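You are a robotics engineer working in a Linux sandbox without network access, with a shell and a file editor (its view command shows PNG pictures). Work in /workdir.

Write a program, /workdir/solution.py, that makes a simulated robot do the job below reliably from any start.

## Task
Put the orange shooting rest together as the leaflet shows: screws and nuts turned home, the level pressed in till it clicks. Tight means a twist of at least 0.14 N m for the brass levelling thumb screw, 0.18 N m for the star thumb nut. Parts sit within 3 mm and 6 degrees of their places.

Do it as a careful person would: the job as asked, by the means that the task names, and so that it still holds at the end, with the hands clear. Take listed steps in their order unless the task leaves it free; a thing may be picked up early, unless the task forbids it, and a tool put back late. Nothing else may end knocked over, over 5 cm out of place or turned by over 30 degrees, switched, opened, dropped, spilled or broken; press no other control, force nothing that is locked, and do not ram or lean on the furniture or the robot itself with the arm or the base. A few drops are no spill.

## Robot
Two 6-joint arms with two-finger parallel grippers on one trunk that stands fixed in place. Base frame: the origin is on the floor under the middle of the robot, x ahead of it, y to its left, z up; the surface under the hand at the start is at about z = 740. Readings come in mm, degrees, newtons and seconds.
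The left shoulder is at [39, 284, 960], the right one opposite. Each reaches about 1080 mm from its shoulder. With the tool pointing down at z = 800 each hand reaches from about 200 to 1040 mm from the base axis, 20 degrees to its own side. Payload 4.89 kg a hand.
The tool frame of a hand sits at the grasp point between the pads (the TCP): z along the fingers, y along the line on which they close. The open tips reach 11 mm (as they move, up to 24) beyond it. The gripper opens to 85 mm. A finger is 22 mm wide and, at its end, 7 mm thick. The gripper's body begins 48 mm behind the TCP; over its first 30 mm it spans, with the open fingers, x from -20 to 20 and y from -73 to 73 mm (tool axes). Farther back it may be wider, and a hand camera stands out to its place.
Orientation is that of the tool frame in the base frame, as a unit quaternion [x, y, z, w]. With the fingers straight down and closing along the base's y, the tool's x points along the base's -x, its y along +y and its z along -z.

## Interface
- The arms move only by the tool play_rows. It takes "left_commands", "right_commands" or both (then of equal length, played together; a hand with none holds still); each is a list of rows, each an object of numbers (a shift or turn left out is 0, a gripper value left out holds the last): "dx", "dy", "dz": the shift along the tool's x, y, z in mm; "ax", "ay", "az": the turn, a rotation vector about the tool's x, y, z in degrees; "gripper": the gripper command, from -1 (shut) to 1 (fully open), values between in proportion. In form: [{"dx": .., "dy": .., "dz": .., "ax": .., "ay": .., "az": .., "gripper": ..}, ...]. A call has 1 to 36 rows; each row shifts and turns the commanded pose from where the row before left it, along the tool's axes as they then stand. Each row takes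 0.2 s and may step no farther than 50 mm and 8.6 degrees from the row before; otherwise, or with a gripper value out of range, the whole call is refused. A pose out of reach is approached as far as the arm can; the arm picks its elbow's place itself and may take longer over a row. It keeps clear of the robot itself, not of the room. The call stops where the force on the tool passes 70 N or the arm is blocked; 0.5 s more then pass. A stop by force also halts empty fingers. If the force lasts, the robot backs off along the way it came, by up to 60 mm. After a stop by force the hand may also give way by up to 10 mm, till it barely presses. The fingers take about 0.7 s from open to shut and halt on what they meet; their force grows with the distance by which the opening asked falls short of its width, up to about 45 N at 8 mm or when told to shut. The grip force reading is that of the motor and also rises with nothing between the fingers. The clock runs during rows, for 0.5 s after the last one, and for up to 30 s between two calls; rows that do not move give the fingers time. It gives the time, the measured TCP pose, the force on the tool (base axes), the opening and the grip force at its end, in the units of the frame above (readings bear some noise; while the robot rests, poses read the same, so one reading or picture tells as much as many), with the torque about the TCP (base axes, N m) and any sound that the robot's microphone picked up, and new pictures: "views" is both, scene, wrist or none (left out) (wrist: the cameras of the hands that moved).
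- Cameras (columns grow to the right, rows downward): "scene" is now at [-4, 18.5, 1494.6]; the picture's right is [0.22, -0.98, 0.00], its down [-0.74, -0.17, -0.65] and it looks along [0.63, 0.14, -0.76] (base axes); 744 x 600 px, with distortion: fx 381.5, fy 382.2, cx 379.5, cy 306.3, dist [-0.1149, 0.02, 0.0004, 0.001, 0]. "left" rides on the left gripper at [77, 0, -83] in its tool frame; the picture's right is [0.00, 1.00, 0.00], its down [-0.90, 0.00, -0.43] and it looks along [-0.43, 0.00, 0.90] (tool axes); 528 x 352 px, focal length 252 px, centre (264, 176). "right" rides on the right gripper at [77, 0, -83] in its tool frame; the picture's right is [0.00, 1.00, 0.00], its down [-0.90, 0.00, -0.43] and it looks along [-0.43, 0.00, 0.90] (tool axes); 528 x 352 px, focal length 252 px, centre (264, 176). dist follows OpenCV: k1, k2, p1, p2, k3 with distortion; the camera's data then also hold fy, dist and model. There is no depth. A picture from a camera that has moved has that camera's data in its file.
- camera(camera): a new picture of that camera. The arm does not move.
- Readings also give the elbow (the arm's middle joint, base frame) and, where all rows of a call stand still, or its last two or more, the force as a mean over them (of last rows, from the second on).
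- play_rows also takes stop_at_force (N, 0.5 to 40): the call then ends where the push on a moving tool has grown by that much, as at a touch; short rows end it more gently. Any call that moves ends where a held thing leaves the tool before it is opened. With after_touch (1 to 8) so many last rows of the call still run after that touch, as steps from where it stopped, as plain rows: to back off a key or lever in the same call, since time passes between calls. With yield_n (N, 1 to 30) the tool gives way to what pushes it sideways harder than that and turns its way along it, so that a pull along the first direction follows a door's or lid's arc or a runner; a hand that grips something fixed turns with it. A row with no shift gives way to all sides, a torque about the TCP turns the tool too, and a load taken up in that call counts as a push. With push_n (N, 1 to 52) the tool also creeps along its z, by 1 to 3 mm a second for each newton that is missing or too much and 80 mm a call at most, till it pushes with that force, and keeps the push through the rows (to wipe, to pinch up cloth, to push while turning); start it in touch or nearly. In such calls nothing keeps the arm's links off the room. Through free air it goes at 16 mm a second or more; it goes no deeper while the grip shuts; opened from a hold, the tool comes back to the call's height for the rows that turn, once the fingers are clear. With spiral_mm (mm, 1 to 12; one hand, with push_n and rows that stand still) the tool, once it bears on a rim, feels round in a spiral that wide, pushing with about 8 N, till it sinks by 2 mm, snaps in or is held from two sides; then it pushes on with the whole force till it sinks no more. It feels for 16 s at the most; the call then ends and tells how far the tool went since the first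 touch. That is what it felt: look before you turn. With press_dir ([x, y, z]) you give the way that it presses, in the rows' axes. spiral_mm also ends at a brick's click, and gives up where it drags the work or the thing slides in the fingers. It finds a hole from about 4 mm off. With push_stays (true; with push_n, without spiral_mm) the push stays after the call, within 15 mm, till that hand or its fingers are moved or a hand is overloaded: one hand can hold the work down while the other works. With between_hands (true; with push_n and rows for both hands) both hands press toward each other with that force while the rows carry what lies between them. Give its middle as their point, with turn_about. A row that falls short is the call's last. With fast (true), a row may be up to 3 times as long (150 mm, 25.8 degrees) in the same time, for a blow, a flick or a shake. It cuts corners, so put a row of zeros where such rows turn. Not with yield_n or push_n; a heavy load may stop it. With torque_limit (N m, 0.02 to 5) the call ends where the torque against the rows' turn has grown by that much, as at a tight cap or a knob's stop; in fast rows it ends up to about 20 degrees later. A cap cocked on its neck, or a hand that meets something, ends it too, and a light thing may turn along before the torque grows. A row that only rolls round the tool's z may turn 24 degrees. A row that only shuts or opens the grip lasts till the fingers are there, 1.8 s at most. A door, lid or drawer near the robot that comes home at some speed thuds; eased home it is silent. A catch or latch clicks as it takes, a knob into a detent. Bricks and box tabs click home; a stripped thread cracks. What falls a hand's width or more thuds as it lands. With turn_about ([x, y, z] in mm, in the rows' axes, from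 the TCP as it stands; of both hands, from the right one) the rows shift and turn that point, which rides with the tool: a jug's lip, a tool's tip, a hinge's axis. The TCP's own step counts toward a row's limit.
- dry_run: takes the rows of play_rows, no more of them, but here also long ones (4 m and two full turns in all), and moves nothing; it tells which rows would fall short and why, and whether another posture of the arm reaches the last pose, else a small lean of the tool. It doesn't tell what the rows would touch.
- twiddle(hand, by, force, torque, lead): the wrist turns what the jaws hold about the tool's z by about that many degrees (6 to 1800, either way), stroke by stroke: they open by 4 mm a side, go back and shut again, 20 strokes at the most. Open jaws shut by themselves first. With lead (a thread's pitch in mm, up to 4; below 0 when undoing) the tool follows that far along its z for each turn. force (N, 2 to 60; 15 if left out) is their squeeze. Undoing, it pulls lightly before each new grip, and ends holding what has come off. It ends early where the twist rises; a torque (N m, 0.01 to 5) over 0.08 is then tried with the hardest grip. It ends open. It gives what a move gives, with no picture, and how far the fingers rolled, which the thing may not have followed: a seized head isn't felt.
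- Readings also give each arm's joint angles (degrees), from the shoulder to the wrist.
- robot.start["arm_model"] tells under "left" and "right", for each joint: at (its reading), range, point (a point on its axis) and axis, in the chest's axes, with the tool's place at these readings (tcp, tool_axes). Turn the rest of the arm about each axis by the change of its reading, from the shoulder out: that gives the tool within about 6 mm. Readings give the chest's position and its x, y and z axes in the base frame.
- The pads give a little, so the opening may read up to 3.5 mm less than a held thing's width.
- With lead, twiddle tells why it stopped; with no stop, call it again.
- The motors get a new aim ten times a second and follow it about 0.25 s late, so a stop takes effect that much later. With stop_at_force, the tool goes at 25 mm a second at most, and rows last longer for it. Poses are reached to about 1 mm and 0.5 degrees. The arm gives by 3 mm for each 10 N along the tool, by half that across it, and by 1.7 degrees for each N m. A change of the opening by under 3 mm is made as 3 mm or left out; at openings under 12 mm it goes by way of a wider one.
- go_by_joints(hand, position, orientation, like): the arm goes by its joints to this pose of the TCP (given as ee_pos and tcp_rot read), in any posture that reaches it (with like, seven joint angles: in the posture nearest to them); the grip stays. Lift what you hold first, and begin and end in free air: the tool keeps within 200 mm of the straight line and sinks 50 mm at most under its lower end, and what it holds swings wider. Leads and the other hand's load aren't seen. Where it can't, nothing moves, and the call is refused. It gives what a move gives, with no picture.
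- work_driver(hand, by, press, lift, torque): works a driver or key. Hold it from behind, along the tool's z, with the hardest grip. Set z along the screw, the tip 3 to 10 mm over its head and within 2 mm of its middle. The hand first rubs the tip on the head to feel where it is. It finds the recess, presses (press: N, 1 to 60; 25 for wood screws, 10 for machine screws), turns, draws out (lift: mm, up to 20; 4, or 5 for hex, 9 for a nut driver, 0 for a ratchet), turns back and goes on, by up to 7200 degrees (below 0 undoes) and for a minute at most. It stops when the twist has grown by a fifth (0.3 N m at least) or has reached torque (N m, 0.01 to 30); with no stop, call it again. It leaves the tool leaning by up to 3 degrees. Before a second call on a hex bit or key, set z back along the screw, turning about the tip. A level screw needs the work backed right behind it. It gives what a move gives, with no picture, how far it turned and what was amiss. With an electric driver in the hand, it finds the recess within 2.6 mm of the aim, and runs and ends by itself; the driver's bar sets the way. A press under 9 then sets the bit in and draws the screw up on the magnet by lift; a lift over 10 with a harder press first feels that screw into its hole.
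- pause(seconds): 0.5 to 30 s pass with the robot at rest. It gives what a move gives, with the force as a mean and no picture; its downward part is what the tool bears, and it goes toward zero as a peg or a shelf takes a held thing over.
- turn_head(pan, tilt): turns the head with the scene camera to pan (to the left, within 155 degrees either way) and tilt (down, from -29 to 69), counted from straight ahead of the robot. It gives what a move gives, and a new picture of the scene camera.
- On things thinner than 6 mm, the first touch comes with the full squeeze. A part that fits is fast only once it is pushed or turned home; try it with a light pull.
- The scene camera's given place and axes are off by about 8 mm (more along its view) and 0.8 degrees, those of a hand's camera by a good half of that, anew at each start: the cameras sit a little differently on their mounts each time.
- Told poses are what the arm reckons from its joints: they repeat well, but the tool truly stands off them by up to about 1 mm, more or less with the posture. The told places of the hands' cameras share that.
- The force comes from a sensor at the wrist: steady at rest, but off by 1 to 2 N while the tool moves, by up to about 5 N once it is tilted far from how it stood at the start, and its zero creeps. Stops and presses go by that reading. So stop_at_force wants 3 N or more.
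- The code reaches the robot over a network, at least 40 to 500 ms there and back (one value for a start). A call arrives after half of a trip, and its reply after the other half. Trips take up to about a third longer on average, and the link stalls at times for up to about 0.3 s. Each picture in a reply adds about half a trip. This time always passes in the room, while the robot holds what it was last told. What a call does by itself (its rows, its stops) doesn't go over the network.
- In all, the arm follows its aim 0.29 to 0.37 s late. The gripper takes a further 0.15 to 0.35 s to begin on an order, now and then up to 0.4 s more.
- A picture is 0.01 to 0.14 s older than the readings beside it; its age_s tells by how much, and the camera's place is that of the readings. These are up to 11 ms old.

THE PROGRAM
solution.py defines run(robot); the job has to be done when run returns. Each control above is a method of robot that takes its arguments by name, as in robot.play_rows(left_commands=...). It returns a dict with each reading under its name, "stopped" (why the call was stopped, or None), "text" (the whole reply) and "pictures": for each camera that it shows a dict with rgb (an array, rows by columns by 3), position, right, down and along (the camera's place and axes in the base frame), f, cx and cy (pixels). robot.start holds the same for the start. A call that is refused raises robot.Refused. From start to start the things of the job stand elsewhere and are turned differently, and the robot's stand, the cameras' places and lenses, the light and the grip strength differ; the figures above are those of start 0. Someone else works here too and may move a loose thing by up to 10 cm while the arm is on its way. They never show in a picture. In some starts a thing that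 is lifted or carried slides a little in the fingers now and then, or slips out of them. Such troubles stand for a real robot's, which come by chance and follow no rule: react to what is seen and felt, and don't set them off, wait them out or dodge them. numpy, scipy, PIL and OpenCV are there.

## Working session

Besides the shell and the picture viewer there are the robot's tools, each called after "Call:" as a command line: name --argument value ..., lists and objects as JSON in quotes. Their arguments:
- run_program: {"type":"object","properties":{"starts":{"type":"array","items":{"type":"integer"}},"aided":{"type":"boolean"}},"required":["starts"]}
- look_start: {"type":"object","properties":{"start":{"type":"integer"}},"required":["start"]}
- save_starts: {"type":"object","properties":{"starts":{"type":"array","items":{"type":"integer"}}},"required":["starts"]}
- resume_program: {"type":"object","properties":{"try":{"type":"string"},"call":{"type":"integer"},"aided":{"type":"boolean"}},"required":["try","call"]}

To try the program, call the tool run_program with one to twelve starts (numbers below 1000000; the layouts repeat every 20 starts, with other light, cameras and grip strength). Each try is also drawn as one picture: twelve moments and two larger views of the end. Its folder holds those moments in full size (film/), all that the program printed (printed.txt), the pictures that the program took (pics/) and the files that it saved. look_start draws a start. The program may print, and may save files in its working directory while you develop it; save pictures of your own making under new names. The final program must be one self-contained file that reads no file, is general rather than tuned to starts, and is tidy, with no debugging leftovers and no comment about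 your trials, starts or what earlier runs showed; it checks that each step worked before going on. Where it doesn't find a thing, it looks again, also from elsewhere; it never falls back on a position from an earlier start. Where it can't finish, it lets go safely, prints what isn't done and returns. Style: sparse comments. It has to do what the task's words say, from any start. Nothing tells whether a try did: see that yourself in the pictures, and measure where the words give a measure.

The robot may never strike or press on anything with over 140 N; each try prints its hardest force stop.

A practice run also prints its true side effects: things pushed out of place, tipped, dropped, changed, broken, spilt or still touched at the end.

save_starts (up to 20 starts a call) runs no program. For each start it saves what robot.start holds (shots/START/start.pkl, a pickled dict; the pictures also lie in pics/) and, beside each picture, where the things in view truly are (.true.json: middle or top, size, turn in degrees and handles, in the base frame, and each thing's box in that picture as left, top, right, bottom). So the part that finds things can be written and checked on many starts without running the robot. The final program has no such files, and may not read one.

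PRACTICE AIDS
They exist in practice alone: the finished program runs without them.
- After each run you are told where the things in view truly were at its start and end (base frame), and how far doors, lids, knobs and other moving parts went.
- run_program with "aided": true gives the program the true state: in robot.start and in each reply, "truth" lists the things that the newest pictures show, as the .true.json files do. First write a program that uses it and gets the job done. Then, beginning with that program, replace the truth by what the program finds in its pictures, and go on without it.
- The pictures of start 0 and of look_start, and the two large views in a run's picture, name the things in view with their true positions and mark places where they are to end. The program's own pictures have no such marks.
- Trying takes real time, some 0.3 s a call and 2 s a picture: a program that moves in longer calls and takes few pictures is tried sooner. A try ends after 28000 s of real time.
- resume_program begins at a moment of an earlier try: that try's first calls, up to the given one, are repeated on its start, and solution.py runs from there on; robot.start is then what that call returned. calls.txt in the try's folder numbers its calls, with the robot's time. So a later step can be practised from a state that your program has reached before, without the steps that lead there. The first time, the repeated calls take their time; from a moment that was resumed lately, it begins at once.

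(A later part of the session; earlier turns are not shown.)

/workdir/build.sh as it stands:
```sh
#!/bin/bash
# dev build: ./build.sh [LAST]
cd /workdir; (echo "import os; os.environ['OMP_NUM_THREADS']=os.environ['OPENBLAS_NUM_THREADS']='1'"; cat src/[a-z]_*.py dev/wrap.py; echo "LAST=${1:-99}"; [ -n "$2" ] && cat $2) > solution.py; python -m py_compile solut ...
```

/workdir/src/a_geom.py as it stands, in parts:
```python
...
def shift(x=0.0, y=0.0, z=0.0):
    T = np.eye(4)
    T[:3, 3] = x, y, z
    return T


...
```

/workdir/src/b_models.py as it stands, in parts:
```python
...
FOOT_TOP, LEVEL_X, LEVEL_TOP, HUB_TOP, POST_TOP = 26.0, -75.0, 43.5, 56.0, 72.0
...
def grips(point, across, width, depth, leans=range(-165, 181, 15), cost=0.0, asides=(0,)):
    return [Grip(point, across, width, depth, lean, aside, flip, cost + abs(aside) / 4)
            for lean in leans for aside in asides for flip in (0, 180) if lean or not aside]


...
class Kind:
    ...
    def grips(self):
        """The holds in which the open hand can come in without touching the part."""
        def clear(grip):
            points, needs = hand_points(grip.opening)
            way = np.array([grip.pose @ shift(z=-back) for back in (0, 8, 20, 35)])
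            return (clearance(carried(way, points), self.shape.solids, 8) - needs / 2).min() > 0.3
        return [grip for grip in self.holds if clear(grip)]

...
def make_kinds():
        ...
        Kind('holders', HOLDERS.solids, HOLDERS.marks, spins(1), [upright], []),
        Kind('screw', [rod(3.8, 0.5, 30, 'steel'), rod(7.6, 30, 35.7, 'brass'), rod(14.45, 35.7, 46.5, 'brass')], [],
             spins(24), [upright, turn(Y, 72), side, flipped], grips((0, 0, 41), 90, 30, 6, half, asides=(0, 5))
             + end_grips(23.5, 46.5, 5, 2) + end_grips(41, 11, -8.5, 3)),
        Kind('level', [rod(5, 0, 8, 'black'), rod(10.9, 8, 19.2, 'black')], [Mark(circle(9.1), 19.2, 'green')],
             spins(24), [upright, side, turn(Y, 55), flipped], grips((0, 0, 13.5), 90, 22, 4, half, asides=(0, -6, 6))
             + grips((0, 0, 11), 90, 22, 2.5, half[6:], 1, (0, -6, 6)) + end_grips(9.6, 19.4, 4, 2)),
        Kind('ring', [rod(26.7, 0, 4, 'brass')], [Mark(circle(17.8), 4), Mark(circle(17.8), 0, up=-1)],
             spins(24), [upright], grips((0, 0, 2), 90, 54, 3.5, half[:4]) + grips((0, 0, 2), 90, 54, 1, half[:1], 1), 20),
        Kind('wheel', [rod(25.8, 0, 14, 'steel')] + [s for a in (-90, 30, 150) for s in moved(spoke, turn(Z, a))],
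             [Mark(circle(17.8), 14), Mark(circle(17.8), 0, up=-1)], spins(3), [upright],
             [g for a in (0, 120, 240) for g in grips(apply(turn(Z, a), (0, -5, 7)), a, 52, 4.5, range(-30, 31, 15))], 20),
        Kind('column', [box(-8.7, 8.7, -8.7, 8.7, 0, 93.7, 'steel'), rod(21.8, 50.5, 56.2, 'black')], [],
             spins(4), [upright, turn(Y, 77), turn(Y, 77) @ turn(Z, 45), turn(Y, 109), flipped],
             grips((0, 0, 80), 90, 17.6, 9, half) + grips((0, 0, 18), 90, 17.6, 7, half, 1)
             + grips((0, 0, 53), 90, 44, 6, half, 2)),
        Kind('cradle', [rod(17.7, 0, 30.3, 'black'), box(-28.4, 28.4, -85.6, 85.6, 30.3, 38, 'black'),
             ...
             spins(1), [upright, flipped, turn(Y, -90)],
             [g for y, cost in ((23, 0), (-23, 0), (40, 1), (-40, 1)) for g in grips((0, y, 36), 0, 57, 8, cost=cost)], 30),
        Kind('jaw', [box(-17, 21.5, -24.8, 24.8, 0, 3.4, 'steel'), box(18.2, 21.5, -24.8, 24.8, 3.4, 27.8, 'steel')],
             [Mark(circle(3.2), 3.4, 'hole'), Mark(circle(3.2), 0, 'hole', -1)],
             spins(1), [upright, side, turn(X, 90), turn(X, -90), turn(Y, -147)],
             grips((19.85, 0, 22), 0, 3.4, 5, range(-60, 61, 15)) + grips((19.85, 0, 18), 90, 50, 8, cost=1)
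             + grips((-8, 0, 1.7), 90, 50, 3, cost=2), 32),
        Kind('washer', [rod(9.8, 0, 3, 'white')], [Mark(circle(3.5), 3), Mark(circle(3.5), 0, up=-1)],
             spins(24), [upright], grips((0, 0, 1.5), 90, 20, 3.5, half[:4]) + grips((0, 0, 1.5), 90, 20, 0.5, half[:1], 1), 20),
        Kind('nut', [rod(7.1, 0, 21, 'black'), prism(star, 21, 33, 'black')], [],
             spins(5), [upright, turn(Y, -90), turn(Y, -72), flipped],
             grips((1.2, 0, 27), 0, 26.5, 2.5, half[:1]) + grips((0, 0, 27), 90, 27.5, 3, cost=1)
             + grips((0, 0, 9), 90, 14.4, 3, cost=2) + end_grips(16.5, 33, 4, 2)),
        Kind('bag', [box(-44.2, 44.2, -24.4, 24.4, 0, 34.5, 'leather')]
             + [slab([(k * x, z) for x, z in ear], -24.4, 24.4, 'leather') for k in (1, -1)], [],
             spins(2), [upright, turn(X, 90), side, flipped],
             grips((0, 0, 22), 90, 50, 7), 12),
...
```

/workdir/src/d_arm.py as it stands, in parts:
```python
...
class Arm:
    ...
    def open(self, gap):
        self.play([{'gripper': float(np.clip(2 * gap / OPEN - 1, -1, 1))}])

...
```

```bash
cd /workdir && cat src/f_look.py src/g_job.py
```

```text
# ---------------------------------------------------------------- finding things

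SEEN, SURE = 0.27, 0.48


class Lookout:
    """Moves the cameras about to find the bench and the parts."""

    def __init__(self, robot, world, arms):
        self.robot, self.world, self.arms = robot, world, arms

    def use(self, arm):
        for other in self.arms:
            if other is not arm:
                other.park()
        return arm

    def spot_bench(self):
        picture = self.robot.start['pictures']['scene']
        for pan, tilt in ((0, 50), (25, 45), (-25, 45), (0, 35), (0, 60)):
            bench, match = spot_tripod(picture)
            if match > 0.55:
                return bench
            picture = self.robot.turn_head(pan=pan, tilt=tilt)['pictures']['scene']
        raise Trouble('the tripod base is nowhere to be seen')

    def set_grey(self, arm, views):
        solids = self.world.fixed + self.world.base.solids + self.world.holders.solids
        board = [v.image[v.expect(solids).behind[v.index] == 'board'] for v in views]
        arm.grey = 2 * np.log(np.median([np.median(b, 0) for b in board if len(b)], 0))

    def tour(self, arm, stops):
        views = [self.use(arm).view(apply(self.world.bench, target), *side) for target, *side in stops]
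        return [v for v in views if v]

    def overview(self, arm, twist=0):
        """Pictures of this arm's half of the table."""
        stops = ((-200, 110, 0), (-200, 350, 20), (20, 340, -20), (0, 140, -40), (40, 190, 60))
        return self.tour(arm, [((x, y * arm.side, 0), 330, 15 + abs(twist) / 4, (azimuth + twist) * arm.side)
                               for x, y, azimuth in stops])

    def set_up(self):
        """Finds the bench, calibrates the cameras on it, and finds the parts."""
        world, hub = self.world, (-15, 0, 35)
        world.set_bench(self.spot_bench())
        world.unseen = [box(-420, 150, -480, 560, TABLE, 100, None).moved(world.bench)]
        first = self.tour(self.arms[0], [(hub, 300, 25, 0), (hub, 300, 25, -60)])
        if not first:
            raise Trouble('the tripod base is out of reach')
        self.set_grey(self.arms[0], first)
        poses = np.array([world.bench @ turn(Z, yaw) for yaw in (-4, -2, 0, 2, 4)])
        offsets = np.mgrid[-60:61:3, -60:61:3, :1].reshape(3, -1).T
        scores = sweep(TRIPOD, poses, offsets, [v.expect(world.fixed[:3]) for v in first], 3)
        world.set_bench(leaders(poses, offsets, scores, 1)[0])
        close, wide = [], list(first)
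        for arm in self.arms:
            sides = ((230, 40, -60), (230, 25, -140), (230, 40, 40), (230, 10, 100), (300, 25, 0))
            close += self.tour(arm, [(hub, distance, pitch, azimuth * arm.side) for distance, pitch, azimuth in sides])
            wide += close[-1:] + self.overview(arm)
        world.set_bench(calibrate(self.arms, [v.expect([], 16) for v in set(close + wide)], world.bench))
        for arm in self.arms:
            self.set_grey(arm, [v for v in close if v.arm is arm])
            arm.note(arm.reply)
            arm.aim = shift(*arm.bias) @ arm.aim
        world.unseen = []
        wide = [v.afresh() for v in wide]
        doubtful = []
        for name in SIGNS:
            parts = world.named(name)
            found = self.guesses(parts, wide) + [(None, 0)] * len(parts)
            for part, (pose, quality) in zip(parts, found):
                part.put(pose)
                doubtful += [part] * int(quality < SURE)
        for part in doubtful:
            self.find(part, wide)

    def taken(self, pose, parts):
        """Whether one of these parts would lie where another is known to be."""
        kind = parts[0].kind
        others = [s for p in self.world.parts if p not in parts for s in p.solids]
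        return np.mean(clearance(apply(pose, kind.points), others, 2) < 0.8) > 0.45

    def guesses(self, parts, views, near=None):
        """Poses for these parts of one kind, with their quality, the best first."""
        kind, world, found = parts[0].kind, self.world, []
        for view in views:
            view.expect(world.solids(parts))
        stands = [apply(world.bench, np.add(stand[:3], kind.shape.centre)) for stand in STANDS.get(kind.name, [])]
        points = list(candidates(kind, views, world, len(parts) + 4, near))
        for point in points + stands if kind.name == 'screw' else stands + points:
            chosen = showing(views, point, 3)
            if chosen:
                span = max(12, kind.shape.radius / 3)
                pose, _, quality = recognise(kind, chosen, point, span, world, kind.name in ('jaw', 'cradle'))
                twins = [f for f in found if kind.misfit(pose, f[0])[0] < 18]
                if quality > 0.15 and not self.taken(pose, parts) and all(f[1] < quality for f in twins):
                    found = [f for f in found if all(f is not t for t in twins)] + [(pose, quality)]
            if sum(f[1] > SURE for f in found) >= len(parts):
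                break
        return sorted(found, key=lambda f: -f[1])

    def close_ups(self, point, distance, count, subject, earlier=()):
        views = []
        for arm in sorted(self.arms, key=lambda a: norm(a.base - point) - 60 * a.busy):
            while len(views) < count and (view := self.use(arm).view_anew(point, distance, [*earlier, *views], subject)):
                views.append(view)
        return views

    def study(self, part):
        """Looks closely where the part should be, and tells whether it is there."""
        kind, views = part.kind, []
        distance = 150 + 0.65 * max(0, np.ptp(kind.shape.corners, axis=0).max() - 50)
        for count in (2, 1):
            views += self.close_ups(part.centre, distance, count, part, views)
            if not views:
                return False
            for view in views:
                view.expect(self.world.solids([part]))
            anew = recognise(kind, views, part.centre, max(12, kind.shape.radius / 4), self.world)
            kept = best_fit(kind.shape, [part.pose], views, spread=(2, 2, 2, 0.7, 0.7, 2))
            trace('kept', part, views, kept, anew)
            pose, _, quality = kept if kept[1] > anew[1] - 0.06 * abs(anew[1]) else anew
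            if quality > 0.4 or quality < 0.12:
                break
        if quality < SEEN or self.taken(pose, [part]):
            return False
        part.put(pose)
        part.views = views
        return True

    def find(self, part, wide=()):
        """Gets a close look at the part: where it was, else around there, else anywhere on the table."""
        last = None if part.pose is None else part.centre
        if last is not None and self.study(part):
            return
        for twist in (None, 0, 70, -70):
            part.put(None)
            near = None
            if twist is not None:
                views = [v for arm in self.arms for v in self.overview(arm, twist)]
            elif wide or last is None:
                views = wide
            else:
                near, views = last, self.close_ups(last, 300, 3, part)
            for pose, _ in self.guesses([part], views, near)[:3] if views else ():
                part.put(pose)
                if self.study(part):
                    return
        part.put(None)
        raise Trouble('the %s is nowhere to be seen' % part.name)


# ---------------------------------------------------------------- the job

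STUDS = [shift(0, 68 * side) @ turn(Z, -90 * side) for side in (1, -1)]
# The leaflet's steps: the part, what it goes on, its seats there, and how high above them it enters and is let go.
STEPS = [
    ('screw', 'base', [shift(x, y, 1) for x, y in FEET], 25, 7.5),
    ('level', 'base', [shift(LEVEL_X, 0, 36)], 7.5, 2.5),
    ('ring', 'base', [shift(z=HUB_TOP)], 16, 1),
    ('wheel', 'base', [shift(z=60)], 12, 0),
    ('column', 'base', [shift(z=23.5)], 50.5, 0),
    ('cradle', 'column', [shift(z=63.5)], 30, 0),
    ('jaw', 'cradle', [shift(z=38) @ stud for stud in STUDS], 20, 0),
    ('washer', 'cradle', [shift(z=41.4) @ stud for stud in STUDS], 16.6, 5.6),
    ('nut', 'cradle', [shift(z=44.4) @ stud for stud in STUDS], 13.6, 6),
    ('bag', 'cradle', [shift(z=38) @ turn(Z, 90)], 28, 0),
    ('pin', 'cradle', [shift(75.4, 0, 37.8)], 18, 0),
]
# The pitch of each thread, and the twist in N m to which it is turned home.
THREADS = {'screw': (1.25, 0.2), 'nut': (1.0, 0.25)}


class Job:
    def __init__(self, robot):
        self.robot, self.world = robot, World()
        self.arms = [Arm(robot, name, self.world) for name in ('left', 'right')]
        self.lookout = Lookout(robot, self.world, self.arms)
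        self.seats = [(name, Place(local, self.world.named(parent)[0], depth, drop, turned=name == 'nut'))
                      for name, parent, places, depth, drop in STEPS for local in places]

    def reach(self, move):
        """Brings the open fingers round the part, after a last look that it is still there."""
        arm, part, shape = self.lookout.use(move.arm), move.part, move.part.kind.shape
        arm.failures.append(move.take)
        arm.open(move.grip.opening)
        arm.travel(move.take @ shift(z=-BACK))
        view = arm.look().expect(self.world.solids([part]))
        pose, _, quality = best_fit(shape, [part.pose], [view], spread=(3, 3, 0.5, 1, 1, 2))
        trace('reach', part, view, pose, quality)
        if quality < 0.2 or part.kind.misfit(pose, part.pose)[0] > 3:
            raise Trouble('the %s is not where it was' % part.name)
        tilt = 0.05 if move.place.turned and move.take is move.leave else 1
        pose = refine(shape, part.pose, part.views + [view], spread=(1, 1, 1, tilt, tilt, 2), reaches=(3, 2))
        tool = pose @ inv(part.pose) @ move.take
        part.put(pose)
        arm.settle(tool @ shift(z=5 - BACK))
        if not arm.feel(tool[:3, 2], [3] * 6 + [2] * 7 + [1] * 8):
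            arm.settle(tool)
        elif (tool[:3, 3] - arm.pose[:3, 3]) @ tool[:3, 2] < 3:
            arm.line(arm.pose @ shift(z=-0.7))
        else:
            arm.line(tool @ shift(z=-BACK))
            raise Trouble('the fingers met something on the way to the %s' % part.name)
        arm.held, arm.hold, arm.grip = part, inv(arm.pose) @ part.pose, move.grip

    def take(self, move):
        arm, part, width = move.arm, move.part, move.grip.width
        self.reach(move)
        rise = lift_height(part, part.pose, self.world, 8)
        if width > 10:
            arm.open(width + 3)
        arm.open(0)
        if not max(width - 4, width / 3) < arm.gap < width + 3:
            self.let_go(arm)
            raise Trouble('the fingers missed the %s' % part.name)
        if arm.feel(Z, [1.5] * 4 + [4] * int(rise / 4), 20) and arm.gap > width / 3:
            self.let_go(arm)
            raise Trouble('the %s is stuck' % part.name)
        arm.failures.pop()

    def let_go(self, arm):
        arm.held.put(arm.pose @ arm.hold)
        arm.held = None
        arm.open(arm.grip.opening)
        arm.line(arm.aim @ shift(z=-BACK), 8)

    def check_hold(self, arm, view):
        """Finds how the part now sits between the pads; tells whether it has slid."""
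        part, shape = arm.held, arm.held.kind.shape
        view.expect(self.world.solids([part]))
        expected = arm.pose @ arm.hold
        frame = placed(arm.pose, apply(expected, arm.grip.point))
        still = best_fit(shape, [expected], [view], spread=(0.4, 0.3, 0.4, 0.5, 0.7, 0.5), frame=frame, reaches=(3, 2, 2))
        poses = np.array([frame @ turn(Y, a) @ inv(frame) @ expected for a in range(-30, 31, 5)])
        offsets = np.mgrid[-12:13:1.5, :1, -9:16:1.5].reshape(3, -1).T @ frame[:3, :3].T
        starts = [still[0]] + leaders(poses, offsets, sweep(shape, poses, offsets, [view], 1.5), 4)
        free = best_fit(shape, starts, [view], spread=(3, 0.5, 3, 2, 6, 2), frame=frame, reaches=(4, 3, 2, 2))
        trace('still', part, view, still[0], still[2], expected, frame)
        trace('slid', part, view, free[0], free[2], expected, frame)
        slid = free[2] > still[2] + 0.12
        pose, _, quality = free if slid else still
        if quality < 0.12:
            raise Trouble('the %s sits badly in the fingers' % part.name)
        arm.hold = inv(arm.pose) @ pose
        part.put(pose)
        return slid

    def align(self, parent, views, point):
        """Corrects the pose of the part that something goes on."""
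        solids, tilt = self.world.solids(), 0.05 if parent in (self.world.base, self.world.holders) else 0.4
        pose = refine(parent.kind.shape, parent.pose, [v.expect(solids) for v in views],
                      (1.5, 1.5, 0.3, tilt, tilt, 0.6), shift(*point), (6, 4, 3, 2, 2))
        trace('guide', parent.kind.shape, views[-1], pose, 0, parent.pose, shift(*point))
        parent.put(pose)

    def rethink(self, arm, places):
        """The best of these places for the part as it is held now, and the tool's pose there."""
        grip = copy.copy(arm.grip)
        grip.pose = inv(arm.hold)
        grip.axial = grip.axial and angle(grip.pose[:3, 2], -Z) < 6 and norm(grip.pose[:2, 3]) < 4
        best = min((Reach([arm], arm.held, place, self.world, [grip]) for place in places),
                   key=lambda r: r.costs.min() + r.place.price)
        if best.costs.min() >= BLOCKED:
            raise Trouble('the %s cannot be put there as it is held' % arm.held.name)
        return best.place, best.tools[0, 0]

    def leave(self, arm, place, tool, checked=True):
        """Carries the held part to a place and lowers it into it, by feel."""
        part = arm.held

        def above(height):
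            return shift(z=height) @ part.kind.nearest(place.pose, tool @ arm.hold) @ inv(arm.hold)

        def height():
            return (arm.pose @ arm.hold)[2, 3] - place.pose[2, 3]

        arm.failures.append(tool)
        hover = max(place.depth + 8, lift_height(part, place.pose, self.world, 6))
        arm.travel(above(hover))
        for _ in range(4 * checked):
            view = arm.look()
            if not self.check_hold(arm, view):
                break
            tool = self.rethink(arm, [place])[1]
            arm.feel(Z, [3] * 3)
            arm.travel(above(hover))
        if place.parent and checked:
            self.align(place.parent, [view], place.pose[:3, 3])
        arm.settle(above(place.depth + 3))
        arm.feel(-Z, [0.7] * 9 + [1.2] * int(place.depth / 1.2 + 10))
        trace('height', height(), place.drop, place.depth)
        if place.depth and height() > max(place.depth - 3, place.drop + 2):
            arm.push(8, spiral_mm=4)
            trace('height', height())
        if place.depth and place.drop + 2 < height() < place.depth - 1.5:
            arm.push(7, yield_n=2)
            trace('height', height())
        if place.depth and height() > max(place.depth - 1.5, place.drop + 2):
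            arm.line(above(hover), 5)
            raise Trouble('the %s did not go in' % part.name)
        arm.failures.pop()

    def recover(self):
        """Leaves both hands empty; a part that is still held is set down."""
        for arm in self.arms:
            if not arm.held:
                continue
            part = arm.held
            part.put(arm.pose @ arm.hold)
            if not arm.grip.width / 3 < arm.gap:
                arm.held = None
                part.put(resting(part.kind, part.pose, placed(part.pose, (*part.centre[:2], self.world.floor(part.centre)))[:3, 3]))
                continue
            spots = free_spots(part, self.world, [part.centre])
            anyhow = [Place(resting(part.kind, turn(Z, yaw) @ part.pose, spots[0]), price=9) for yaw in range(0, 360, 45)]
            for places in (stopovers(part, self.world, part.centre), anyhow):
                try:
                    self.leave(arm, *self.rethink(arm, places + anyhow), checked=False)
                    break
                except Trouble as trouble:
                    trace('trouble', trouble)
            else:
                arm.feel(-Z, [2] * 150)
            self.let_go(arm)

    def in_the_way(self, move):
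        for other in self.world.parts:
            if other is not move.part and not other.fast and other.solids:
                ends = (move.take, False), (move.leave, move.place.turned)
                if min(hand_room(move.arm, tool[None], move.grip, 40, turned, other.solids) for tool, turned in ends) < 2:
                    return other
        return None

    def clear_for(self, move, waiting):
        """Puts aside a loose part that hinders the move; tells whether there was one."""
        other = self.in_the_way(move)
        trace('move', move, other)
        if other is None or other in waiting:
            return False
        if not other.views:
            self.lookout.find(other)
        if self.in_the_way(move) is other:
            places = [p for p in stopovers(other, self.world, other.centre) if norm(p.pose[:3, 3] - other.pose[:3, 3]) > 40]
            self.bring(other, places, [*waiting, move.part])
        return True

    def bring(self, part, goals, waiting=()):
        """Brings the part to one of the goals, with new grips on the way if need be. It ends still held."""
        for _ in range(8):
            if not part.views:
                self.lookout.find(part)
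            move = plan(self.arms, part, goals, self.world)
            if not self.clear_for(move, waiting):
                self.take(move)
                self.leave(move.arm, move.place, move.leave)
                if move.place in goals and not waiting:
                    return move.arm
                self.let_go(move.arm)
                if move.place in goals:
                    return None
        raise Trouble('the %s could not be brought to its place' % part.name)

    def grip_axially(self, part, seat):
        """Gets the fingers round a part that stands in its seat, ready to turn it."""
        views = part.views
        part.put(placed(seat.pose, part.centre) @ shift(*-part.kind.shape.centre))
        part.views = views
        for _ in range(5):
            reach = Reach(self.arms, part, Place(part.pose, turned=True), self.world)
            move = Move(reach, reach)
            move.leave = move.take
            if not self.clear_for(move, ()):
                self.reach(move)
                move.arm.failures.pop()
                return move.arm
        raise Trouble('there is no room to turn the %s' % part.name)

    def turn_home(self, arm, seat):
        part = arm.held
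        pitch, torque = THREADS[part.name]
        start, travel = arm.pose, (arm.pose @ arm.hold)[2, 3] - seat.pose[2, 3]
        rolled, tight = 0, False
        while not tight and rolled < 360 * (travel / pitch + 4):
            reply = arm.twiddle(by=720, force=20, torque=torque, lead=pitch)
            rolled += max(reply['fingers rolled'], 90)
            tight = 'torque asked' in (reply['stopped'] or '')
            sunk = min(travel, pitch * rolled / 360)
            if not tight and start[2, 3] - sunk < arm.pose[2, 3] - 1:
                arm.line(placed(arm.pose, start[:3, 3] - sunk * Z))
        arm.hold = inv(arm.pose) @ seat.pose
        self.let_go(arm)
        trace('turned', rolled, travel, tight)
        return tight

    def press_home(self, arm):
        """Presses on the level, and tells whether it clicked."""
        for force in (35, 50):
            if not any('snap' in sound or 'click' in sound for sound in arm.sounds):
                arm.push(force, 10)
        return any('snap' in sound or 'click' in sound for sound in arm.sounds)

    def sits(self, part, seat, slack=0.0):
        """Whether the part is seen to sit in its seat, or no more than `slack` above it."""
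        if not part.views:
            self.lookout.find(part)
            if norm(part.pose[:3, 3] - seat.pose[:3, 3]) < 30:
                self.align(seat.parent, part.views, seat.pose[:3, 3])
                for view in part.views:
                    view.expect(self.world.solids([part]))
                trace('seated', part, seat)
        raised = shift(z=np.clip(part.pose[2, 3] - seat.pose[2, 3], 0, slack)) @ seat.pose
        distance, turned = part.kind.misfit(part.pose, raised)
        if part.name == 'nut':
            turned = angle(part.pose[:3, 2], raised[:3, 2])
        return distance < 2.6 and turned < (9 if slack else 5.5)

    def fit(self, name, seat):
        """Does one step of the leaflet."""
        part = None
        for _ in range(10):
            try:
                part = part or self.choose(name, seat)
                arm, fast = None, name not in ('screw', 'nut', 'level')
                if not self.sits(part, seat, 0 if fast else seat.drop + 2):
                    for arm in self.arms:
                        arm.sounds = []
                    arm = self.bring(part, [seat])
                    if name == 'level':
                        fast = self.press_home(arm)
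                    if name in THREADS and arm.grip.axial:
                        fast = self.turn_home(arm, seat)
                    else:
                        self.let_go(arm)
                elif name in THREADS:
                    fast = self.turn_home(self.grip_axially(part, seat), seat)
                if fast and self.sits(part, seat):
                    part.put(part.kind.nearest(part.pose, seat.pose))
                    part.fast = True
                    seat.parent.riders.append(part)
                    return
            except Trouble as trouble:
                trace('trouble', trouble)
                self.recover()
                for other in self.world.parts:
                    other.views = []
        raise Trouble('the %s would not go into its place' % name)

    def choose(self, name, seat):
        """The loose part of this kind that is easiest to bring to the seat."""
        def effort(part):
            try:
                return np.inf if part.pose is None else plan(self.arms, part, [seat], self.world).total
            except Trouble:
                return np.inf

        loose = [p for p in self.world.named(name) if not p.fast]
        return min(loose, key=effort) if len(loose) > 1 else loose[0]
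```

```bash
cd /workdir && cat dev/wrap.py dev/calls.py dev/lib.py dev/dbg.py; ls runs; python dev/calls.py 014_start1 345 380 | cut -c1-260
```

```text
# ================= dev wrapper
import pickle,os,time,glob,traceback,copy
np.set_printoptions(precision=1,suppress=True,linewidth=200)
CALLS=open('calls.pkl','wb'); LOG=open('log.txt','w',buffering=1); os.makedirs('dbg',exist_ok=True); os.makedirs('ck',exist_ok=True)
class Spy:
    Refused=Exception
    def __init__(s,r): s.r=r; s.start=r.start; s.n=0; s.t=r.start['time']; s.truth=r.start.get('truth'); s.Refused=r.Refused; s.pics=0
    def __getattr__(s,name):
        f=getattr(s.r,name)
        def call(**k):
            try: r=f(**k)
            except s.r.Refused as e: log('REFUSED',name,e); raise
            s.n+=1; s.t=r.get('time',s.t)
            if r.get('truth'): s.truth=r['truth']
            pickle.dump((s.n,name,k,{a:b for a,b in r.items() if a not in('pictures',)},[(a.aim,a.hold if a.held else None) for a in JOB.arms]),CALLS); CALLS.flush()
            if name=='camera': s.pics+=1; return r
            h='left' if 'left_commands' in k or k.get('hand')=='left' else 'right'
            rows=k.get(h+'_commands',[]); o={a:(np.round(b,2).tolist() if isinstance(b,list) else b) for a,b in k.items() if 'commands' not in a}
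            extra=' | '.join(l for l in r['text'].split('\n') if l.strip() and not re.match(r'(time|left_|right_|chest|head|truth|\w+ joints allow)',l))
            extra=re.sub(r'stopped in row (\d+) \(\w+ hand\):',r'STOP\1',extra).replace('the force on the tool changed by as much as was asked','touch'); extra=re.sub(r'; the commanded pose[^|]*','',extra)
            if o.get('stop_at_force') and not r['stopped']: return r
            if o or r['stopped'] or extra or "'gripper': -1" in str(rows):
                log('   .',name[:4],h[0],len(rows),o or '',np.array(r[h+'_ee_pos']),'F',np.array(r[h+'_wrist_force']),'gap',r[h+'_finger_gap'],extra[:330])
            return r
        return call
SPY=None; JOB=None
def log(*a): print('%d %.0f'%(SPY.n,SPY.t),*a,file=LOG)
def overlay(v,items,centre,k=2,box=(360,300)):
    im=cv2.resize((255*np.clip(v.image[:,:,::-1],0,1)**1.5).astype(np.uint8),None,fx=k,fy=k,interpolation=cv2.INTER_CUBIC)
    for sh,T in items:
        P,uv=v.outline(sh,T)[:2]
        for p,s in zip((uv+.5)*k-.5,v.sees(P)):
            if 0<p[0]<im.shape[1] and 0<p[1]<im.shape[0]: cv2.circle(im,(int(round(p[0])),int(round(p[1]))),1,(0,255,0) if s else (255,0,255),-1)
    c=np.clip(v.project(np.array(centre,float))[0]*k,0,v.size*k-1)
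    return np.ascontiguousarray(cv2.getRectSubPix(im,box,tuple(map(float,c)))[::-1,::-1])
def shot(tag,v,sh,T,c=None):
    im=overlay(v,[(sh,T)],apply(T,sh.centre) if c is None else c,2 if sh.radius<45 or c is not None else 1)
    cv2.putText(im,'%d %s'%(SPY.n,tag),(3,14),0,0.5,(0,255,255),1)
    n=len(os.listdir('dbg')); cv2.imwrite('dbg/%04d_%03d_%s.jpg'%(SPY.n,n,tag.replace(' ','_')),im)
NAME=dict(base='xx',holders='xx',screw='levelling',level='spirit',ring='thrust ring',wheel='height wheel',column='column',cradle='cradle',jaw='jaw',washer='washer',nut='thumb nut',bag='bag',pin='stop pin')
def truth_of(part,T):
    k=part.kind; c=apply(T,(k.shape.corners.min(0)+k.shape.corners.max(0))/2)
    ts=[t for t in SPY.truth or [] if NAME[part.name] in t['name']]
    if not ts: return ''
    t=min(ts,key=lambda t:norm(c-t['centre'])); return 'true d%s tilt %d/%.0f yaw %d'%(c-t['centre'],t['tilt'],angle(T[:3,2],Z),t['yaw'])
def brief(T):
    L=inv(JOB.world.bench)@T; return '%s tilt %.0f yaw %.0f'%(L[:3,3],angle(L[:3,2],Z),np.degrees(np.arctan2(L[1,0],L[0,0])))
def delta(T,E,frame):
    D=inv(frame)@T@inv(E)@frame; return '%s %s'%(D[:3,3],rotvec(D))
def trace(what,*a):
    if what=='reach':
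        p,v,T,q=a; log('reach',p.name,'q %.2f'%q,T[:3,3]-p.pose[:3,3],truth_of(p,T)); shot('reach '+p.name,v,p.kind.shape,T)
    elif what in('still','slid'):
        p,v,T,q,E,fr=a; log(what,p.name,'q %.2f'%q,delta(T,E,fr),truth_of(p,T)); shot(what+' '+p.name,v,p.kind.shape,T)
    elif what=='guide':
        sh,v,T,q,E,fr=a; log(what,delta(T,E,fr)); shot(what,v,sh,T,fr[:3,3]+(0,0,15))
    elif what=='move':
        m,o=a; log('MOVE',m.part.name,m.arm.name,'w %.0f lean %d'%(m.grip.width,m.grip.lean),'tilt %.0f>%.0f'%(angle(m.take[:3,2],-Z),angle(m.leave[:3,2],-Z)),'from',brief(m.part.pose),'to',brief(m.place.pose),'BLOCKED by '+o.name if o else ''); pickle.dump((m.arm.name,m.part.name,m.take,m.leave,m.grip.width,JOB.world.bench,[(p.name,p.pose,p.fast) for p in JOB.world.parts]),open('ck/move%04d.pk'%SPY.n,'wb'))
    elif what=='seated':
        p,pl=a; log('SEATED',p.name,brief(p.pose),'misfit %.1f %.1f'%p.kind.misfit(p.pose,pl.pose),(inv(pl.pose)@p.pose)[:3,3],truth_of(p,p.pose))
    elif what=='kept':
        p,V,k,n=a; log('  study',p.name,'kept %.0f %.2f'%k[1:],brief(k[0]),'| anew %.0f %.2f'%n[1:],brief(n[0]),truth_of(p,k[0]))
    elif what=='trouble': log('TROUBLE',*a)
    else: log(what,*[round(x,1) if isinstance(x,float) else x for x in a])
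_rec=recognise
def recognise(kind,views,centre,span,world,thorough=True):
    T,e,q=_rec(kind,views,centre,span,world,thorough); near=min(norm(v.eye-centre) for v in views)<260
    if near:
        for v in views: shot('rec %s %.2f'%(kind.name,q),v,kind.shape,T)
    return T,e,q
def save(job,i):
    W=job.world
    st=dict(i=i,n=SPY.n,t=SPY.t,bench=W.bench,parts=[(p.name,p.pose,p.fast) for p in W.parts],arms=[(a.mount,a.bias,a.grey,a.aim) for a in job.arms],key=[a.reply[a.name+'_ee_pos'] for a in job.arms])
    pickle.dump(st,open('ck/%04d.pkl'%SPY.n,'wb')); log('=== checkpoint step',i,'call',SPY.n,'pics',SPY.pics,'cpu %.0f'%time.process_time())
def restore(job):
    r=job.robot.start; best=None
    for f in glob.glob('/workdir/runs/*/ck/*.pkl'):
        st=pickle.load(open(f,'rb')); d=abs(st['t']-r['time'])*.05+sum(norm(np.subtract(k,r[a.name+'_ee_pos'])) for k,a in zip(st['key'],job.arms))
        if best is None or d<best[0]: best=d,st,f
    d,st,f=best; SPY.n=st['n']; log('restored',f,d); job.world.set_bench(st['bench'])
    P=job.world.parts[-len(st['parts']):]
    for p,(n,T,seat) in zip(P,st['parts']): p.put(T); p.fast=seat
    for p in P:
        if p.fast and p.name not in('base','holders'): job.world.named([s[1] for s in STEPS if s[0]==p.name][0])[0].riders.append(p)
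    for a,(m,b,g,aim) in zip(job.arms,st['arms']): a.mount,a.bias,a.grey=m,b,g; a.note(r); a.aim=aim
    return st['i']
def run(robot):
    global SPY,JOB
    SPY=Spy(robot); job=JOB=Job(SPY)
    try:
        if robot.start['time']>1: first=restore(job)
        else:
            job.lookout.set_up(); first=0
            log('bench',job.world.bench[:3,3],*[np.r_[a.mount[:3,3],rotvec(a.mount),a.bias] for a in job.arms])
        for i,step in enumerate(job.seats):
            if first<=i<LAST:
                save(job,i); job.fit(*step)
        save(job,min(LAST,16))
        for a in job.arms: a.park()
    except BaseException: log(traceback.format_exc()); raise
import pickle,sys,glob,numpy as np
np.set_printoptions(precision=1,suppress=True,linewidth=220)
def calls(run):
    f=open(glob.glob('/workdir/runs/%s*/calls.pkl'%run)[0],'rb')
    while True:
        try: yield pickle.load(f)
        except EOFError: return
if __name__=='__main__':
    a,b=int(sys.argv[2]),int(sys.argv[3])
    for n,name,k,r,st in calls(sys.argv[1]):
        if a<=n<=b:
            h='left' if 'left_commands' in k or k.get('hand')=='left' or k.get('camera')=='left' else 'right'
            rows=k.get(h+'_commands',[])
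            print(n,name[:4],h[0],len(rows),{x:y for x,y in k.items() if 'commands' not in x},np.array(r[h+'_ee_pos']),'F',np.array(r[h+'_wrist_force']),'T',np.array(r[h+'_wrist_torque']).round(2).tolist(),'q',np.array(r[h+'_joint angles']),r[h+'_finger_gap'],r['stopped'] or '')
            if len(sys.argv)>4: print(r['text'])
import os; os.environ['OMP_NUM_THREADS']=os.environ['OPENBLAS_NUM_THREADS']='1'
import pickle,glob,time,sys
exec(''.join(open(f).read() for f in sorted(glob.glob('/workdir/src/[a-z]_*.py'))))
from calls import calls
cv2.setNumThreads(1); np.set_printoptions(precision=2,suppress=True,linewidth=170)
def trace(*a): pass
class R: pass
def job_for(st):
    r=R(); r.start=pickle.load(open('/workdir/shots/%d/start.pkl'%(st%20),'rb')); return Job(r)
def load_move(run,n):
    d=glob.glob('/workdir/runs/%s*'%run)[0]; J=job_for(int(d.split('start')[1]))
    an,pn,take,leave,w,B,parts=pickle.load(open(d+'/ck/move%04d.pk'%n,'rb')); J.world.set_bench(B)
    for p,(_,T,s) in zip(J.world.parts,parts): p.put(T); p.fast=s
    return J,[a for a in J.arms if a.name==an][0],take,leave
def reply(run,n): return [c for c in calls(run) if c[0]==n][0][3]
import sys,glob,cv2,numpy as np,re
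run,pat=sys.argv[1:3]; a,b=(int(sys.argv[3]),int(sys.argv[4])) if len(sys.argv)>3 else (0,99999)
fs=[f for f in sorted(glob.glob('/workdir/runs/%s*/dbg/*.jpg'%run)) if re.search(pat,f.split('/')[-1]) and a<=int(f.split('/')[-1][:4])<=b][:int(sys.argv[5]) if len(sys.argv)>5 else 16]
ims=[cv2.imread(f) for f in fs]; c=min(4,len(ims))
while len(ims)%c: ims.append(ims[0]*0)
cv2.imwrite('/workdir/pics/a.png',np.vstack([np.hstack(ims[i:i+c]) for i in range(0,len(ims),c)])); print(len(fs))
002_start1
003_start1
004_start1
005_start1
006_start3
007_start1
008_start0
008_start17
008_start4
008_start7
009_start1
009_start10
009_start14
009_start15
009_start18
009_start5
009_start6
009_start9
010_start1
011_start1
012_start1
013_start1
014_start1Traceback (most recent call last):
  File "/workdir/dev/calls.py", line 14, in <module>
    print(n,name[:4],h[0],len(rows),{x:y for x,y in k.items() if 'commands' not in x},np.array(r[h+'_ee_pos']),'F',np.array(r[h+'_wrist_force']),'T',np.array(r[h+'_wrist_torque']).round(2).tolist(),'q',np.array(r[h+'_joint angles']),r[h+'_finger_gap'],r['stopped'] or '')
                                                                                               ~^^^^^^^^^^^^^
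KeyError: 'left_ee_pos'
```

```bash
cd /workdir && sed -i "s/        if a<=n<=b:/        if a<=n<=b and name!='camera':/" dev/calls.py && python dev/calls.py 014_start1 345 380 | cut -c1-230 | sed 's/q \[[^]]*\]//' ; ls pics | head -50; ls runs/014_start1
```

```text
346 play l 7 {} [589.  250.7 824.2] F [ 0.6 -0.4 -0.6] T [0.08, 0.08, -0.01]  84.7 
348 play l 9 {} [568.5 233.7 827.2] F [ 0.1  0.4 -2. ] T [-0.1, -0.06, -0.05]  84.7 
350 play l 1 {} [568.5 233.7 827. ] F [ 0.5  0.4 -1.9] T [-0.09, 0.0, -0.04]  66.9 
351 play l 4 {} [580.4 235.7 828.3] F [-0.2  0.3 -0.2] T [-0.05, 0.0, 0.0]  66.9 
353 play l 1 {} [580.5 235.4 823.1] F [-0.3 -0.1 -0.2] T [0.04, -0.02, 0.02]  66.9 
354 play l 1 {} [580.7 235.5 823.2] F [-0.3 -0.6 -0.2] T [0.09, -0.02, 0.01]  66.9 
355 play l 1 {} [580.6 235.4 824.2] F [ 0.4  0.2 -1. ] T [-0.01, 0.08, 0.0]  66.9 
356 play l 21 {'stop_at_force': 4.0} [580.  235.3 784. ] F [0.3 0.  0. ] T [0.01, 0.07, -0.01]  66.9 
357 play l 1 {} [580.3 234.7 784. ] F [-0.2 -0.1  0.4] T [0.02, -0.02, 0.01]  66.9 
358 play l 1 {} [580.3 234.8 783.9] F [-0.6 -0.2  0.3] T [0.02, -0.08, 0.01]  56.6 
359 play l 1 {} [580.9 232.1 791.6] F [-1.6  4.6  6.1] T [0.1, 0.01, 0.06]  0.0 stopped in row 1 (left hand): the held thing left the tool; the commanded pose is now the measured one
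360 play l 1 {} [580.9 231.6 791.6] F [-0.8  0.4  0.3] T [-0.04, -0.08, 0.01]  67.3 
361 play l 6 {} [581.3 231.2 834.7] F [-0.6 -0.2 -0.3] T [0.05, -0.07, -0.01]  67.3 
362 play l 1 {} [599.9 231.7 832.1] F [ 0.1  0.2 -0.7] T [-0.04, 0.01, -0.02]  67.3 
363 play l 1 {} [599.3 231.9 831.8] F [-0.3  0.3 -0.2] T [-0.04, -0.03, -0.01]  85.1 
365 play l 9 {} [575.2 222.7 834.3] F [ 1.7  0.5 -3. ] T [0.15, 0.11, 0.08]  85.1 
367 play l 1 {} [575.2 222.7 834.2] F [ 1.9  0.3 -2.9] T [0.16, 0.14, 0.1]  67.3 
368 play l 13 {} [581.  236.1 829. ] F [ 0.2  0.5 -0.5] T [-0.06, 0.04, -0.01]  67.3 
370 play l 1 {} [580.7 236.2 823.1] F [0.7 0.1 0.2] T [0.0, 0.09, 0.01]  67.3 
371 play l 1 {} [580.7 236.2 823.1] F [ 0.7  0.2 -0.1] T [-0.01, 0.1, 0.01]  67.3 
372 play l 1 {} [580.8 236.  824.2] F [-0.2  0.6 -0.1] T [-0.06, -0.02, -0.01]  67.3 
373 play l 21 {'stop_at_force': 4.0} [580.7 235.9 784.2] F [-0.1  1.1  0.1] T [-0.16, -0.01, 0.0]  67.3 
374 play l 1 {} [580.7 236.  783.7] F [-0.4  0.6  0.3] T [-0.07, -0.03, 0.01]  67.3 
375 play l 1 {} [580.7 236.  783.7] F [-0.2  0.4  0.3] T [-0.04, -0.01, 0.01]  57.4 
376 play l 1 {} [580.9 235.3 792. ] F [0.  0.9 0.3] T [-0.12, 0.01, -0.01]  4.9 stopped in row 1 (left hand): the force on the tool passed its limit at 70 N (the readings are from after
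377 play l 1 {} [581.  234.8 791.8] F [-0.3  0.4  0. ] T [-0.05, -0.02, 0.0]  66.9 
378 play l 6 {} [581.7 234.8 837. ] F [-0.3  0.7  0.1] T [-0.09, -0.04, 0.01]  66.9 
379 play l 2 {} [595.5 223.1 833.9] F [-0.1  0.6 -0.6] T [-0.11, 0.02, -0.01]  66.9 
380 play l 1 {} [595.3 222.9 833.9] F [ 0.   0.4 -0.3] T [-0.08, 0.04, 0.01]  84.7 
a.png
all0.png
all1.png
b.png
b825.png
b900.png
b970.png
leaf.png
r0.png
r1.png
r10.png
r14.png
r15.png
r17.png
r18.png
r4.png
r5.png
r6.png
r7.png
r9.png
calls.pkl
calls.txt
ck
dbg
film
film.png
log.txt
pics
printed.txt
solution.py
```

View /workdir/start0/pics/000_scene.png

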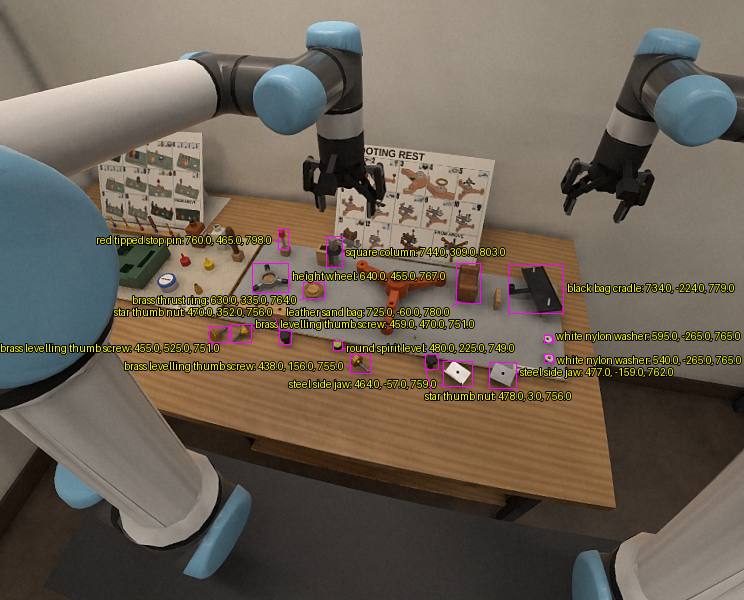

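View /workdir/pics/leaf.png

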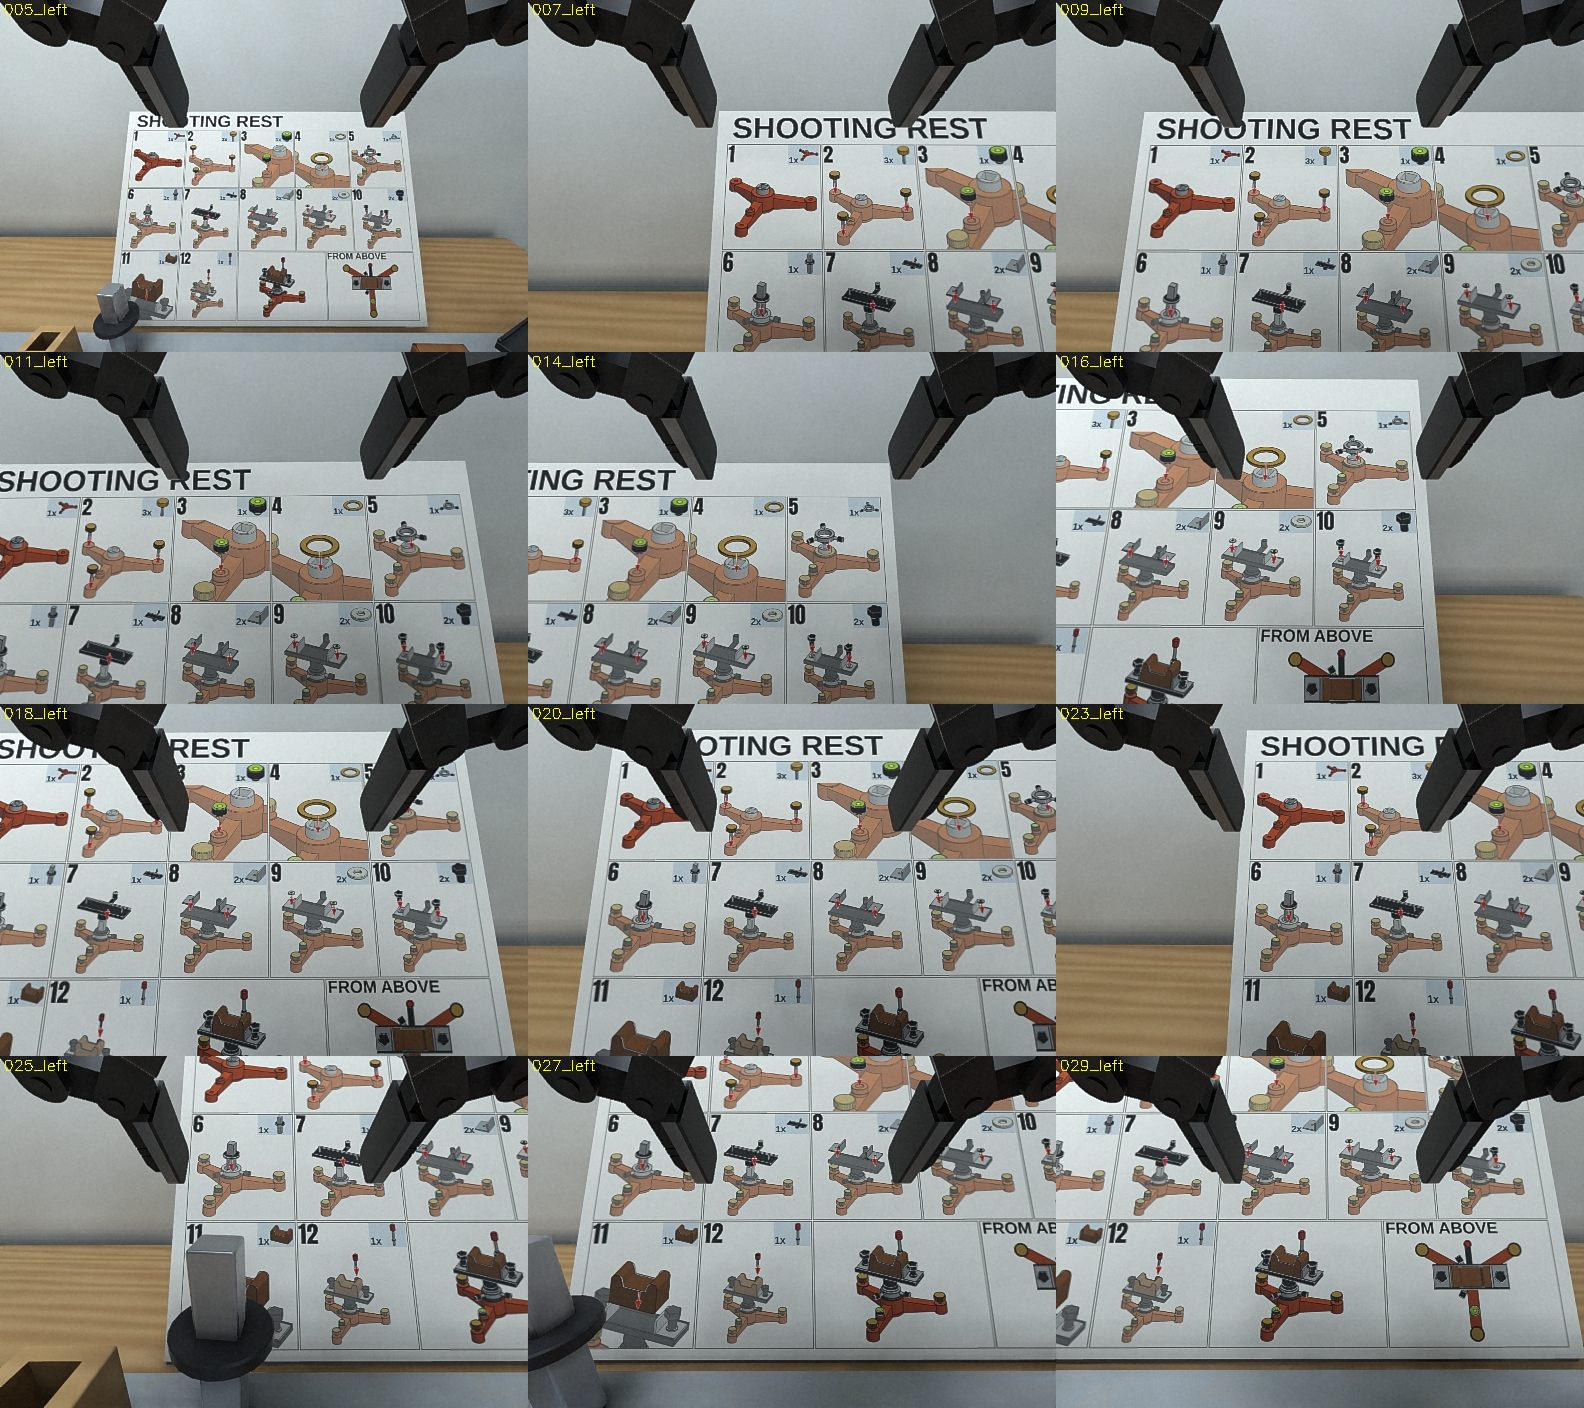

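```bash
cd /workdir && python - <<'E'
import re
def sub(f,a,b,n=1):
    s=open(f).read(); assert a in s,(f,a); open(f,'w').write(s.replace(a,b,n))
sub('dev/wrap.py',r"\w+ joints allow)",r"\w+ joints allow|stops so far)")
sub('src/f_look.py',"if p not in parts for s in p.solids]\n        return np.mean","if p not in parts and (p.kind is kind or not p.fast) for s in p.solids]\n        return np.mean")
sub('src/b_models.py',"grips((0, 0, 2), 90, 54, 3.5, half[:4]) + grips((0, 0, 2), 90, 54, 1, half[:1], 1), 20)","grips((0, 0, 2), 90, 54, 4, half[:4]), 20)")
sub('src/b_models.py',"grips((0, 0, 1.5), 90, 20, 3.5, half[:4]) + grips((0, 0, 1.5), 90, 20, 0.5, half[:1], 1), 20)","grips((0, 0, 1.5), 90, 20, 3.5, half[:4]), 20)")
sub('src/g_job.py',"[shift(z=HUB_TOP)], 16, 1)","[shift(z=HUB_TOP)], 16, 4)")
E
cat > dev/sub.py <<'E'
def sub(f,a,b,n=1):
    f='/workdir/'+f; s=open(f).read(); assert a in s,(f,a); open(f,'w').write(s.replace(a,b,n))
E
./build.sh 8
```

```text
built
```

Call:
resume_program --try "014_start1" --call 345 --aided true

```text
start 1: the program ran to its end; ended at 1519 s after 195 calls; force stops 0; side effects: none; picture: runs/015_start1/film.png
truly, at the start (base frame, mm): brass thrust ring middle [580.0, 235.0, 764.0], turned -90.0 degrees; height wheel middle [590.0, 355.0, 767.0], turned -90.0 degrees; square column middle [726.0, 182.0, 799.0], turned -96.0 degrees; black bag cradle middle [694.0, -314.0, 782.0], turned 116.0 degrees; red tipped stop pin middle [710.0, 365.0, 798.0], turned -90.0 degrees; steel side jaw middle [413.0, -3.0, 760.0], turned 139.0 degrees; white nylon washer middle [545.0, -365.0, 765.0], turned -90.0 degrees; steel side jaw middle [454.0, -259.0, 766.0], turned 15.0 degrees; white nylon washer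 middle [490.0, -365.0, 765.0], turned -90.0 degrees; leather sand bag middle [656.0, -144.0, 780.0], turned 179.0 degrees; brass levelling thumb screw middle [418.0, 317.0, 751.0], turned -90.0 degrees; brass levelling thumb screw middle [413.0, 377.0, 751.0], turned -100.0 degrees; brass levelling thumb screw middle [447.0, 155.0, 756.0], turned 106.0 degrees; round spirit level middle [406.0, 206.0, 749.0], turned 158.0 degrees; star thumb nut middle [455.0, 197.0, 768.0], turned -93.0 degrees; star thumb nut middle [430.0, -135.0, 756.0], turned 169.0 degrees
truly, at the end (base frame, mm): brass thrust ring middle [621.0, 20.0, 810.0], turned -121.0 degrees; height wheel middle [622.0, 9.0, 819.0], turned -90.0 degrees; square column middle [621.0, 20.0, 823.0], turned 179.0 degrees; black bag cradle middle [649.0, 20.0, 869.0], turned -91.0 degrees; red tipped stop pin middle [710.0, 365.0, 798.0], turned -90.0 degrees; steel side jaw middle [414.0, -1.0, 754.0], turned 139.0 degrees; white nylon washer middle [545.0, -365.0, 765.0], turned -90.0 degrees; steel side jaw middle [454.0, -259.0, 766.0], turned 15.0 degrees; white nylon washer middle [490.0, -365.0, 765.0], turned -90.0 degrees; leather sand bag middle [543.0, -180.0, 780.0], turned 180.0 degrees; brass levelling thumb screw middle [683.0, -89.0, 777.0], turned 156.0 degrees; brass levelling thumb screw middle [496.0, 21.0, 777.0], turned 146.0 degrees; brass levelling thumb screw middle [685.0, 128.0, 777.0], turned -1.0 degrees; round spirit level middle [546.0, 20.0, 798.0], turned 133.0 degrees; star thumb nut middle [455.0, 197.0, 768.0], turned -93.0 degrees; star thumb nut middle [430.0, -135.0, 756.0], turned 169.0 degrees
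```

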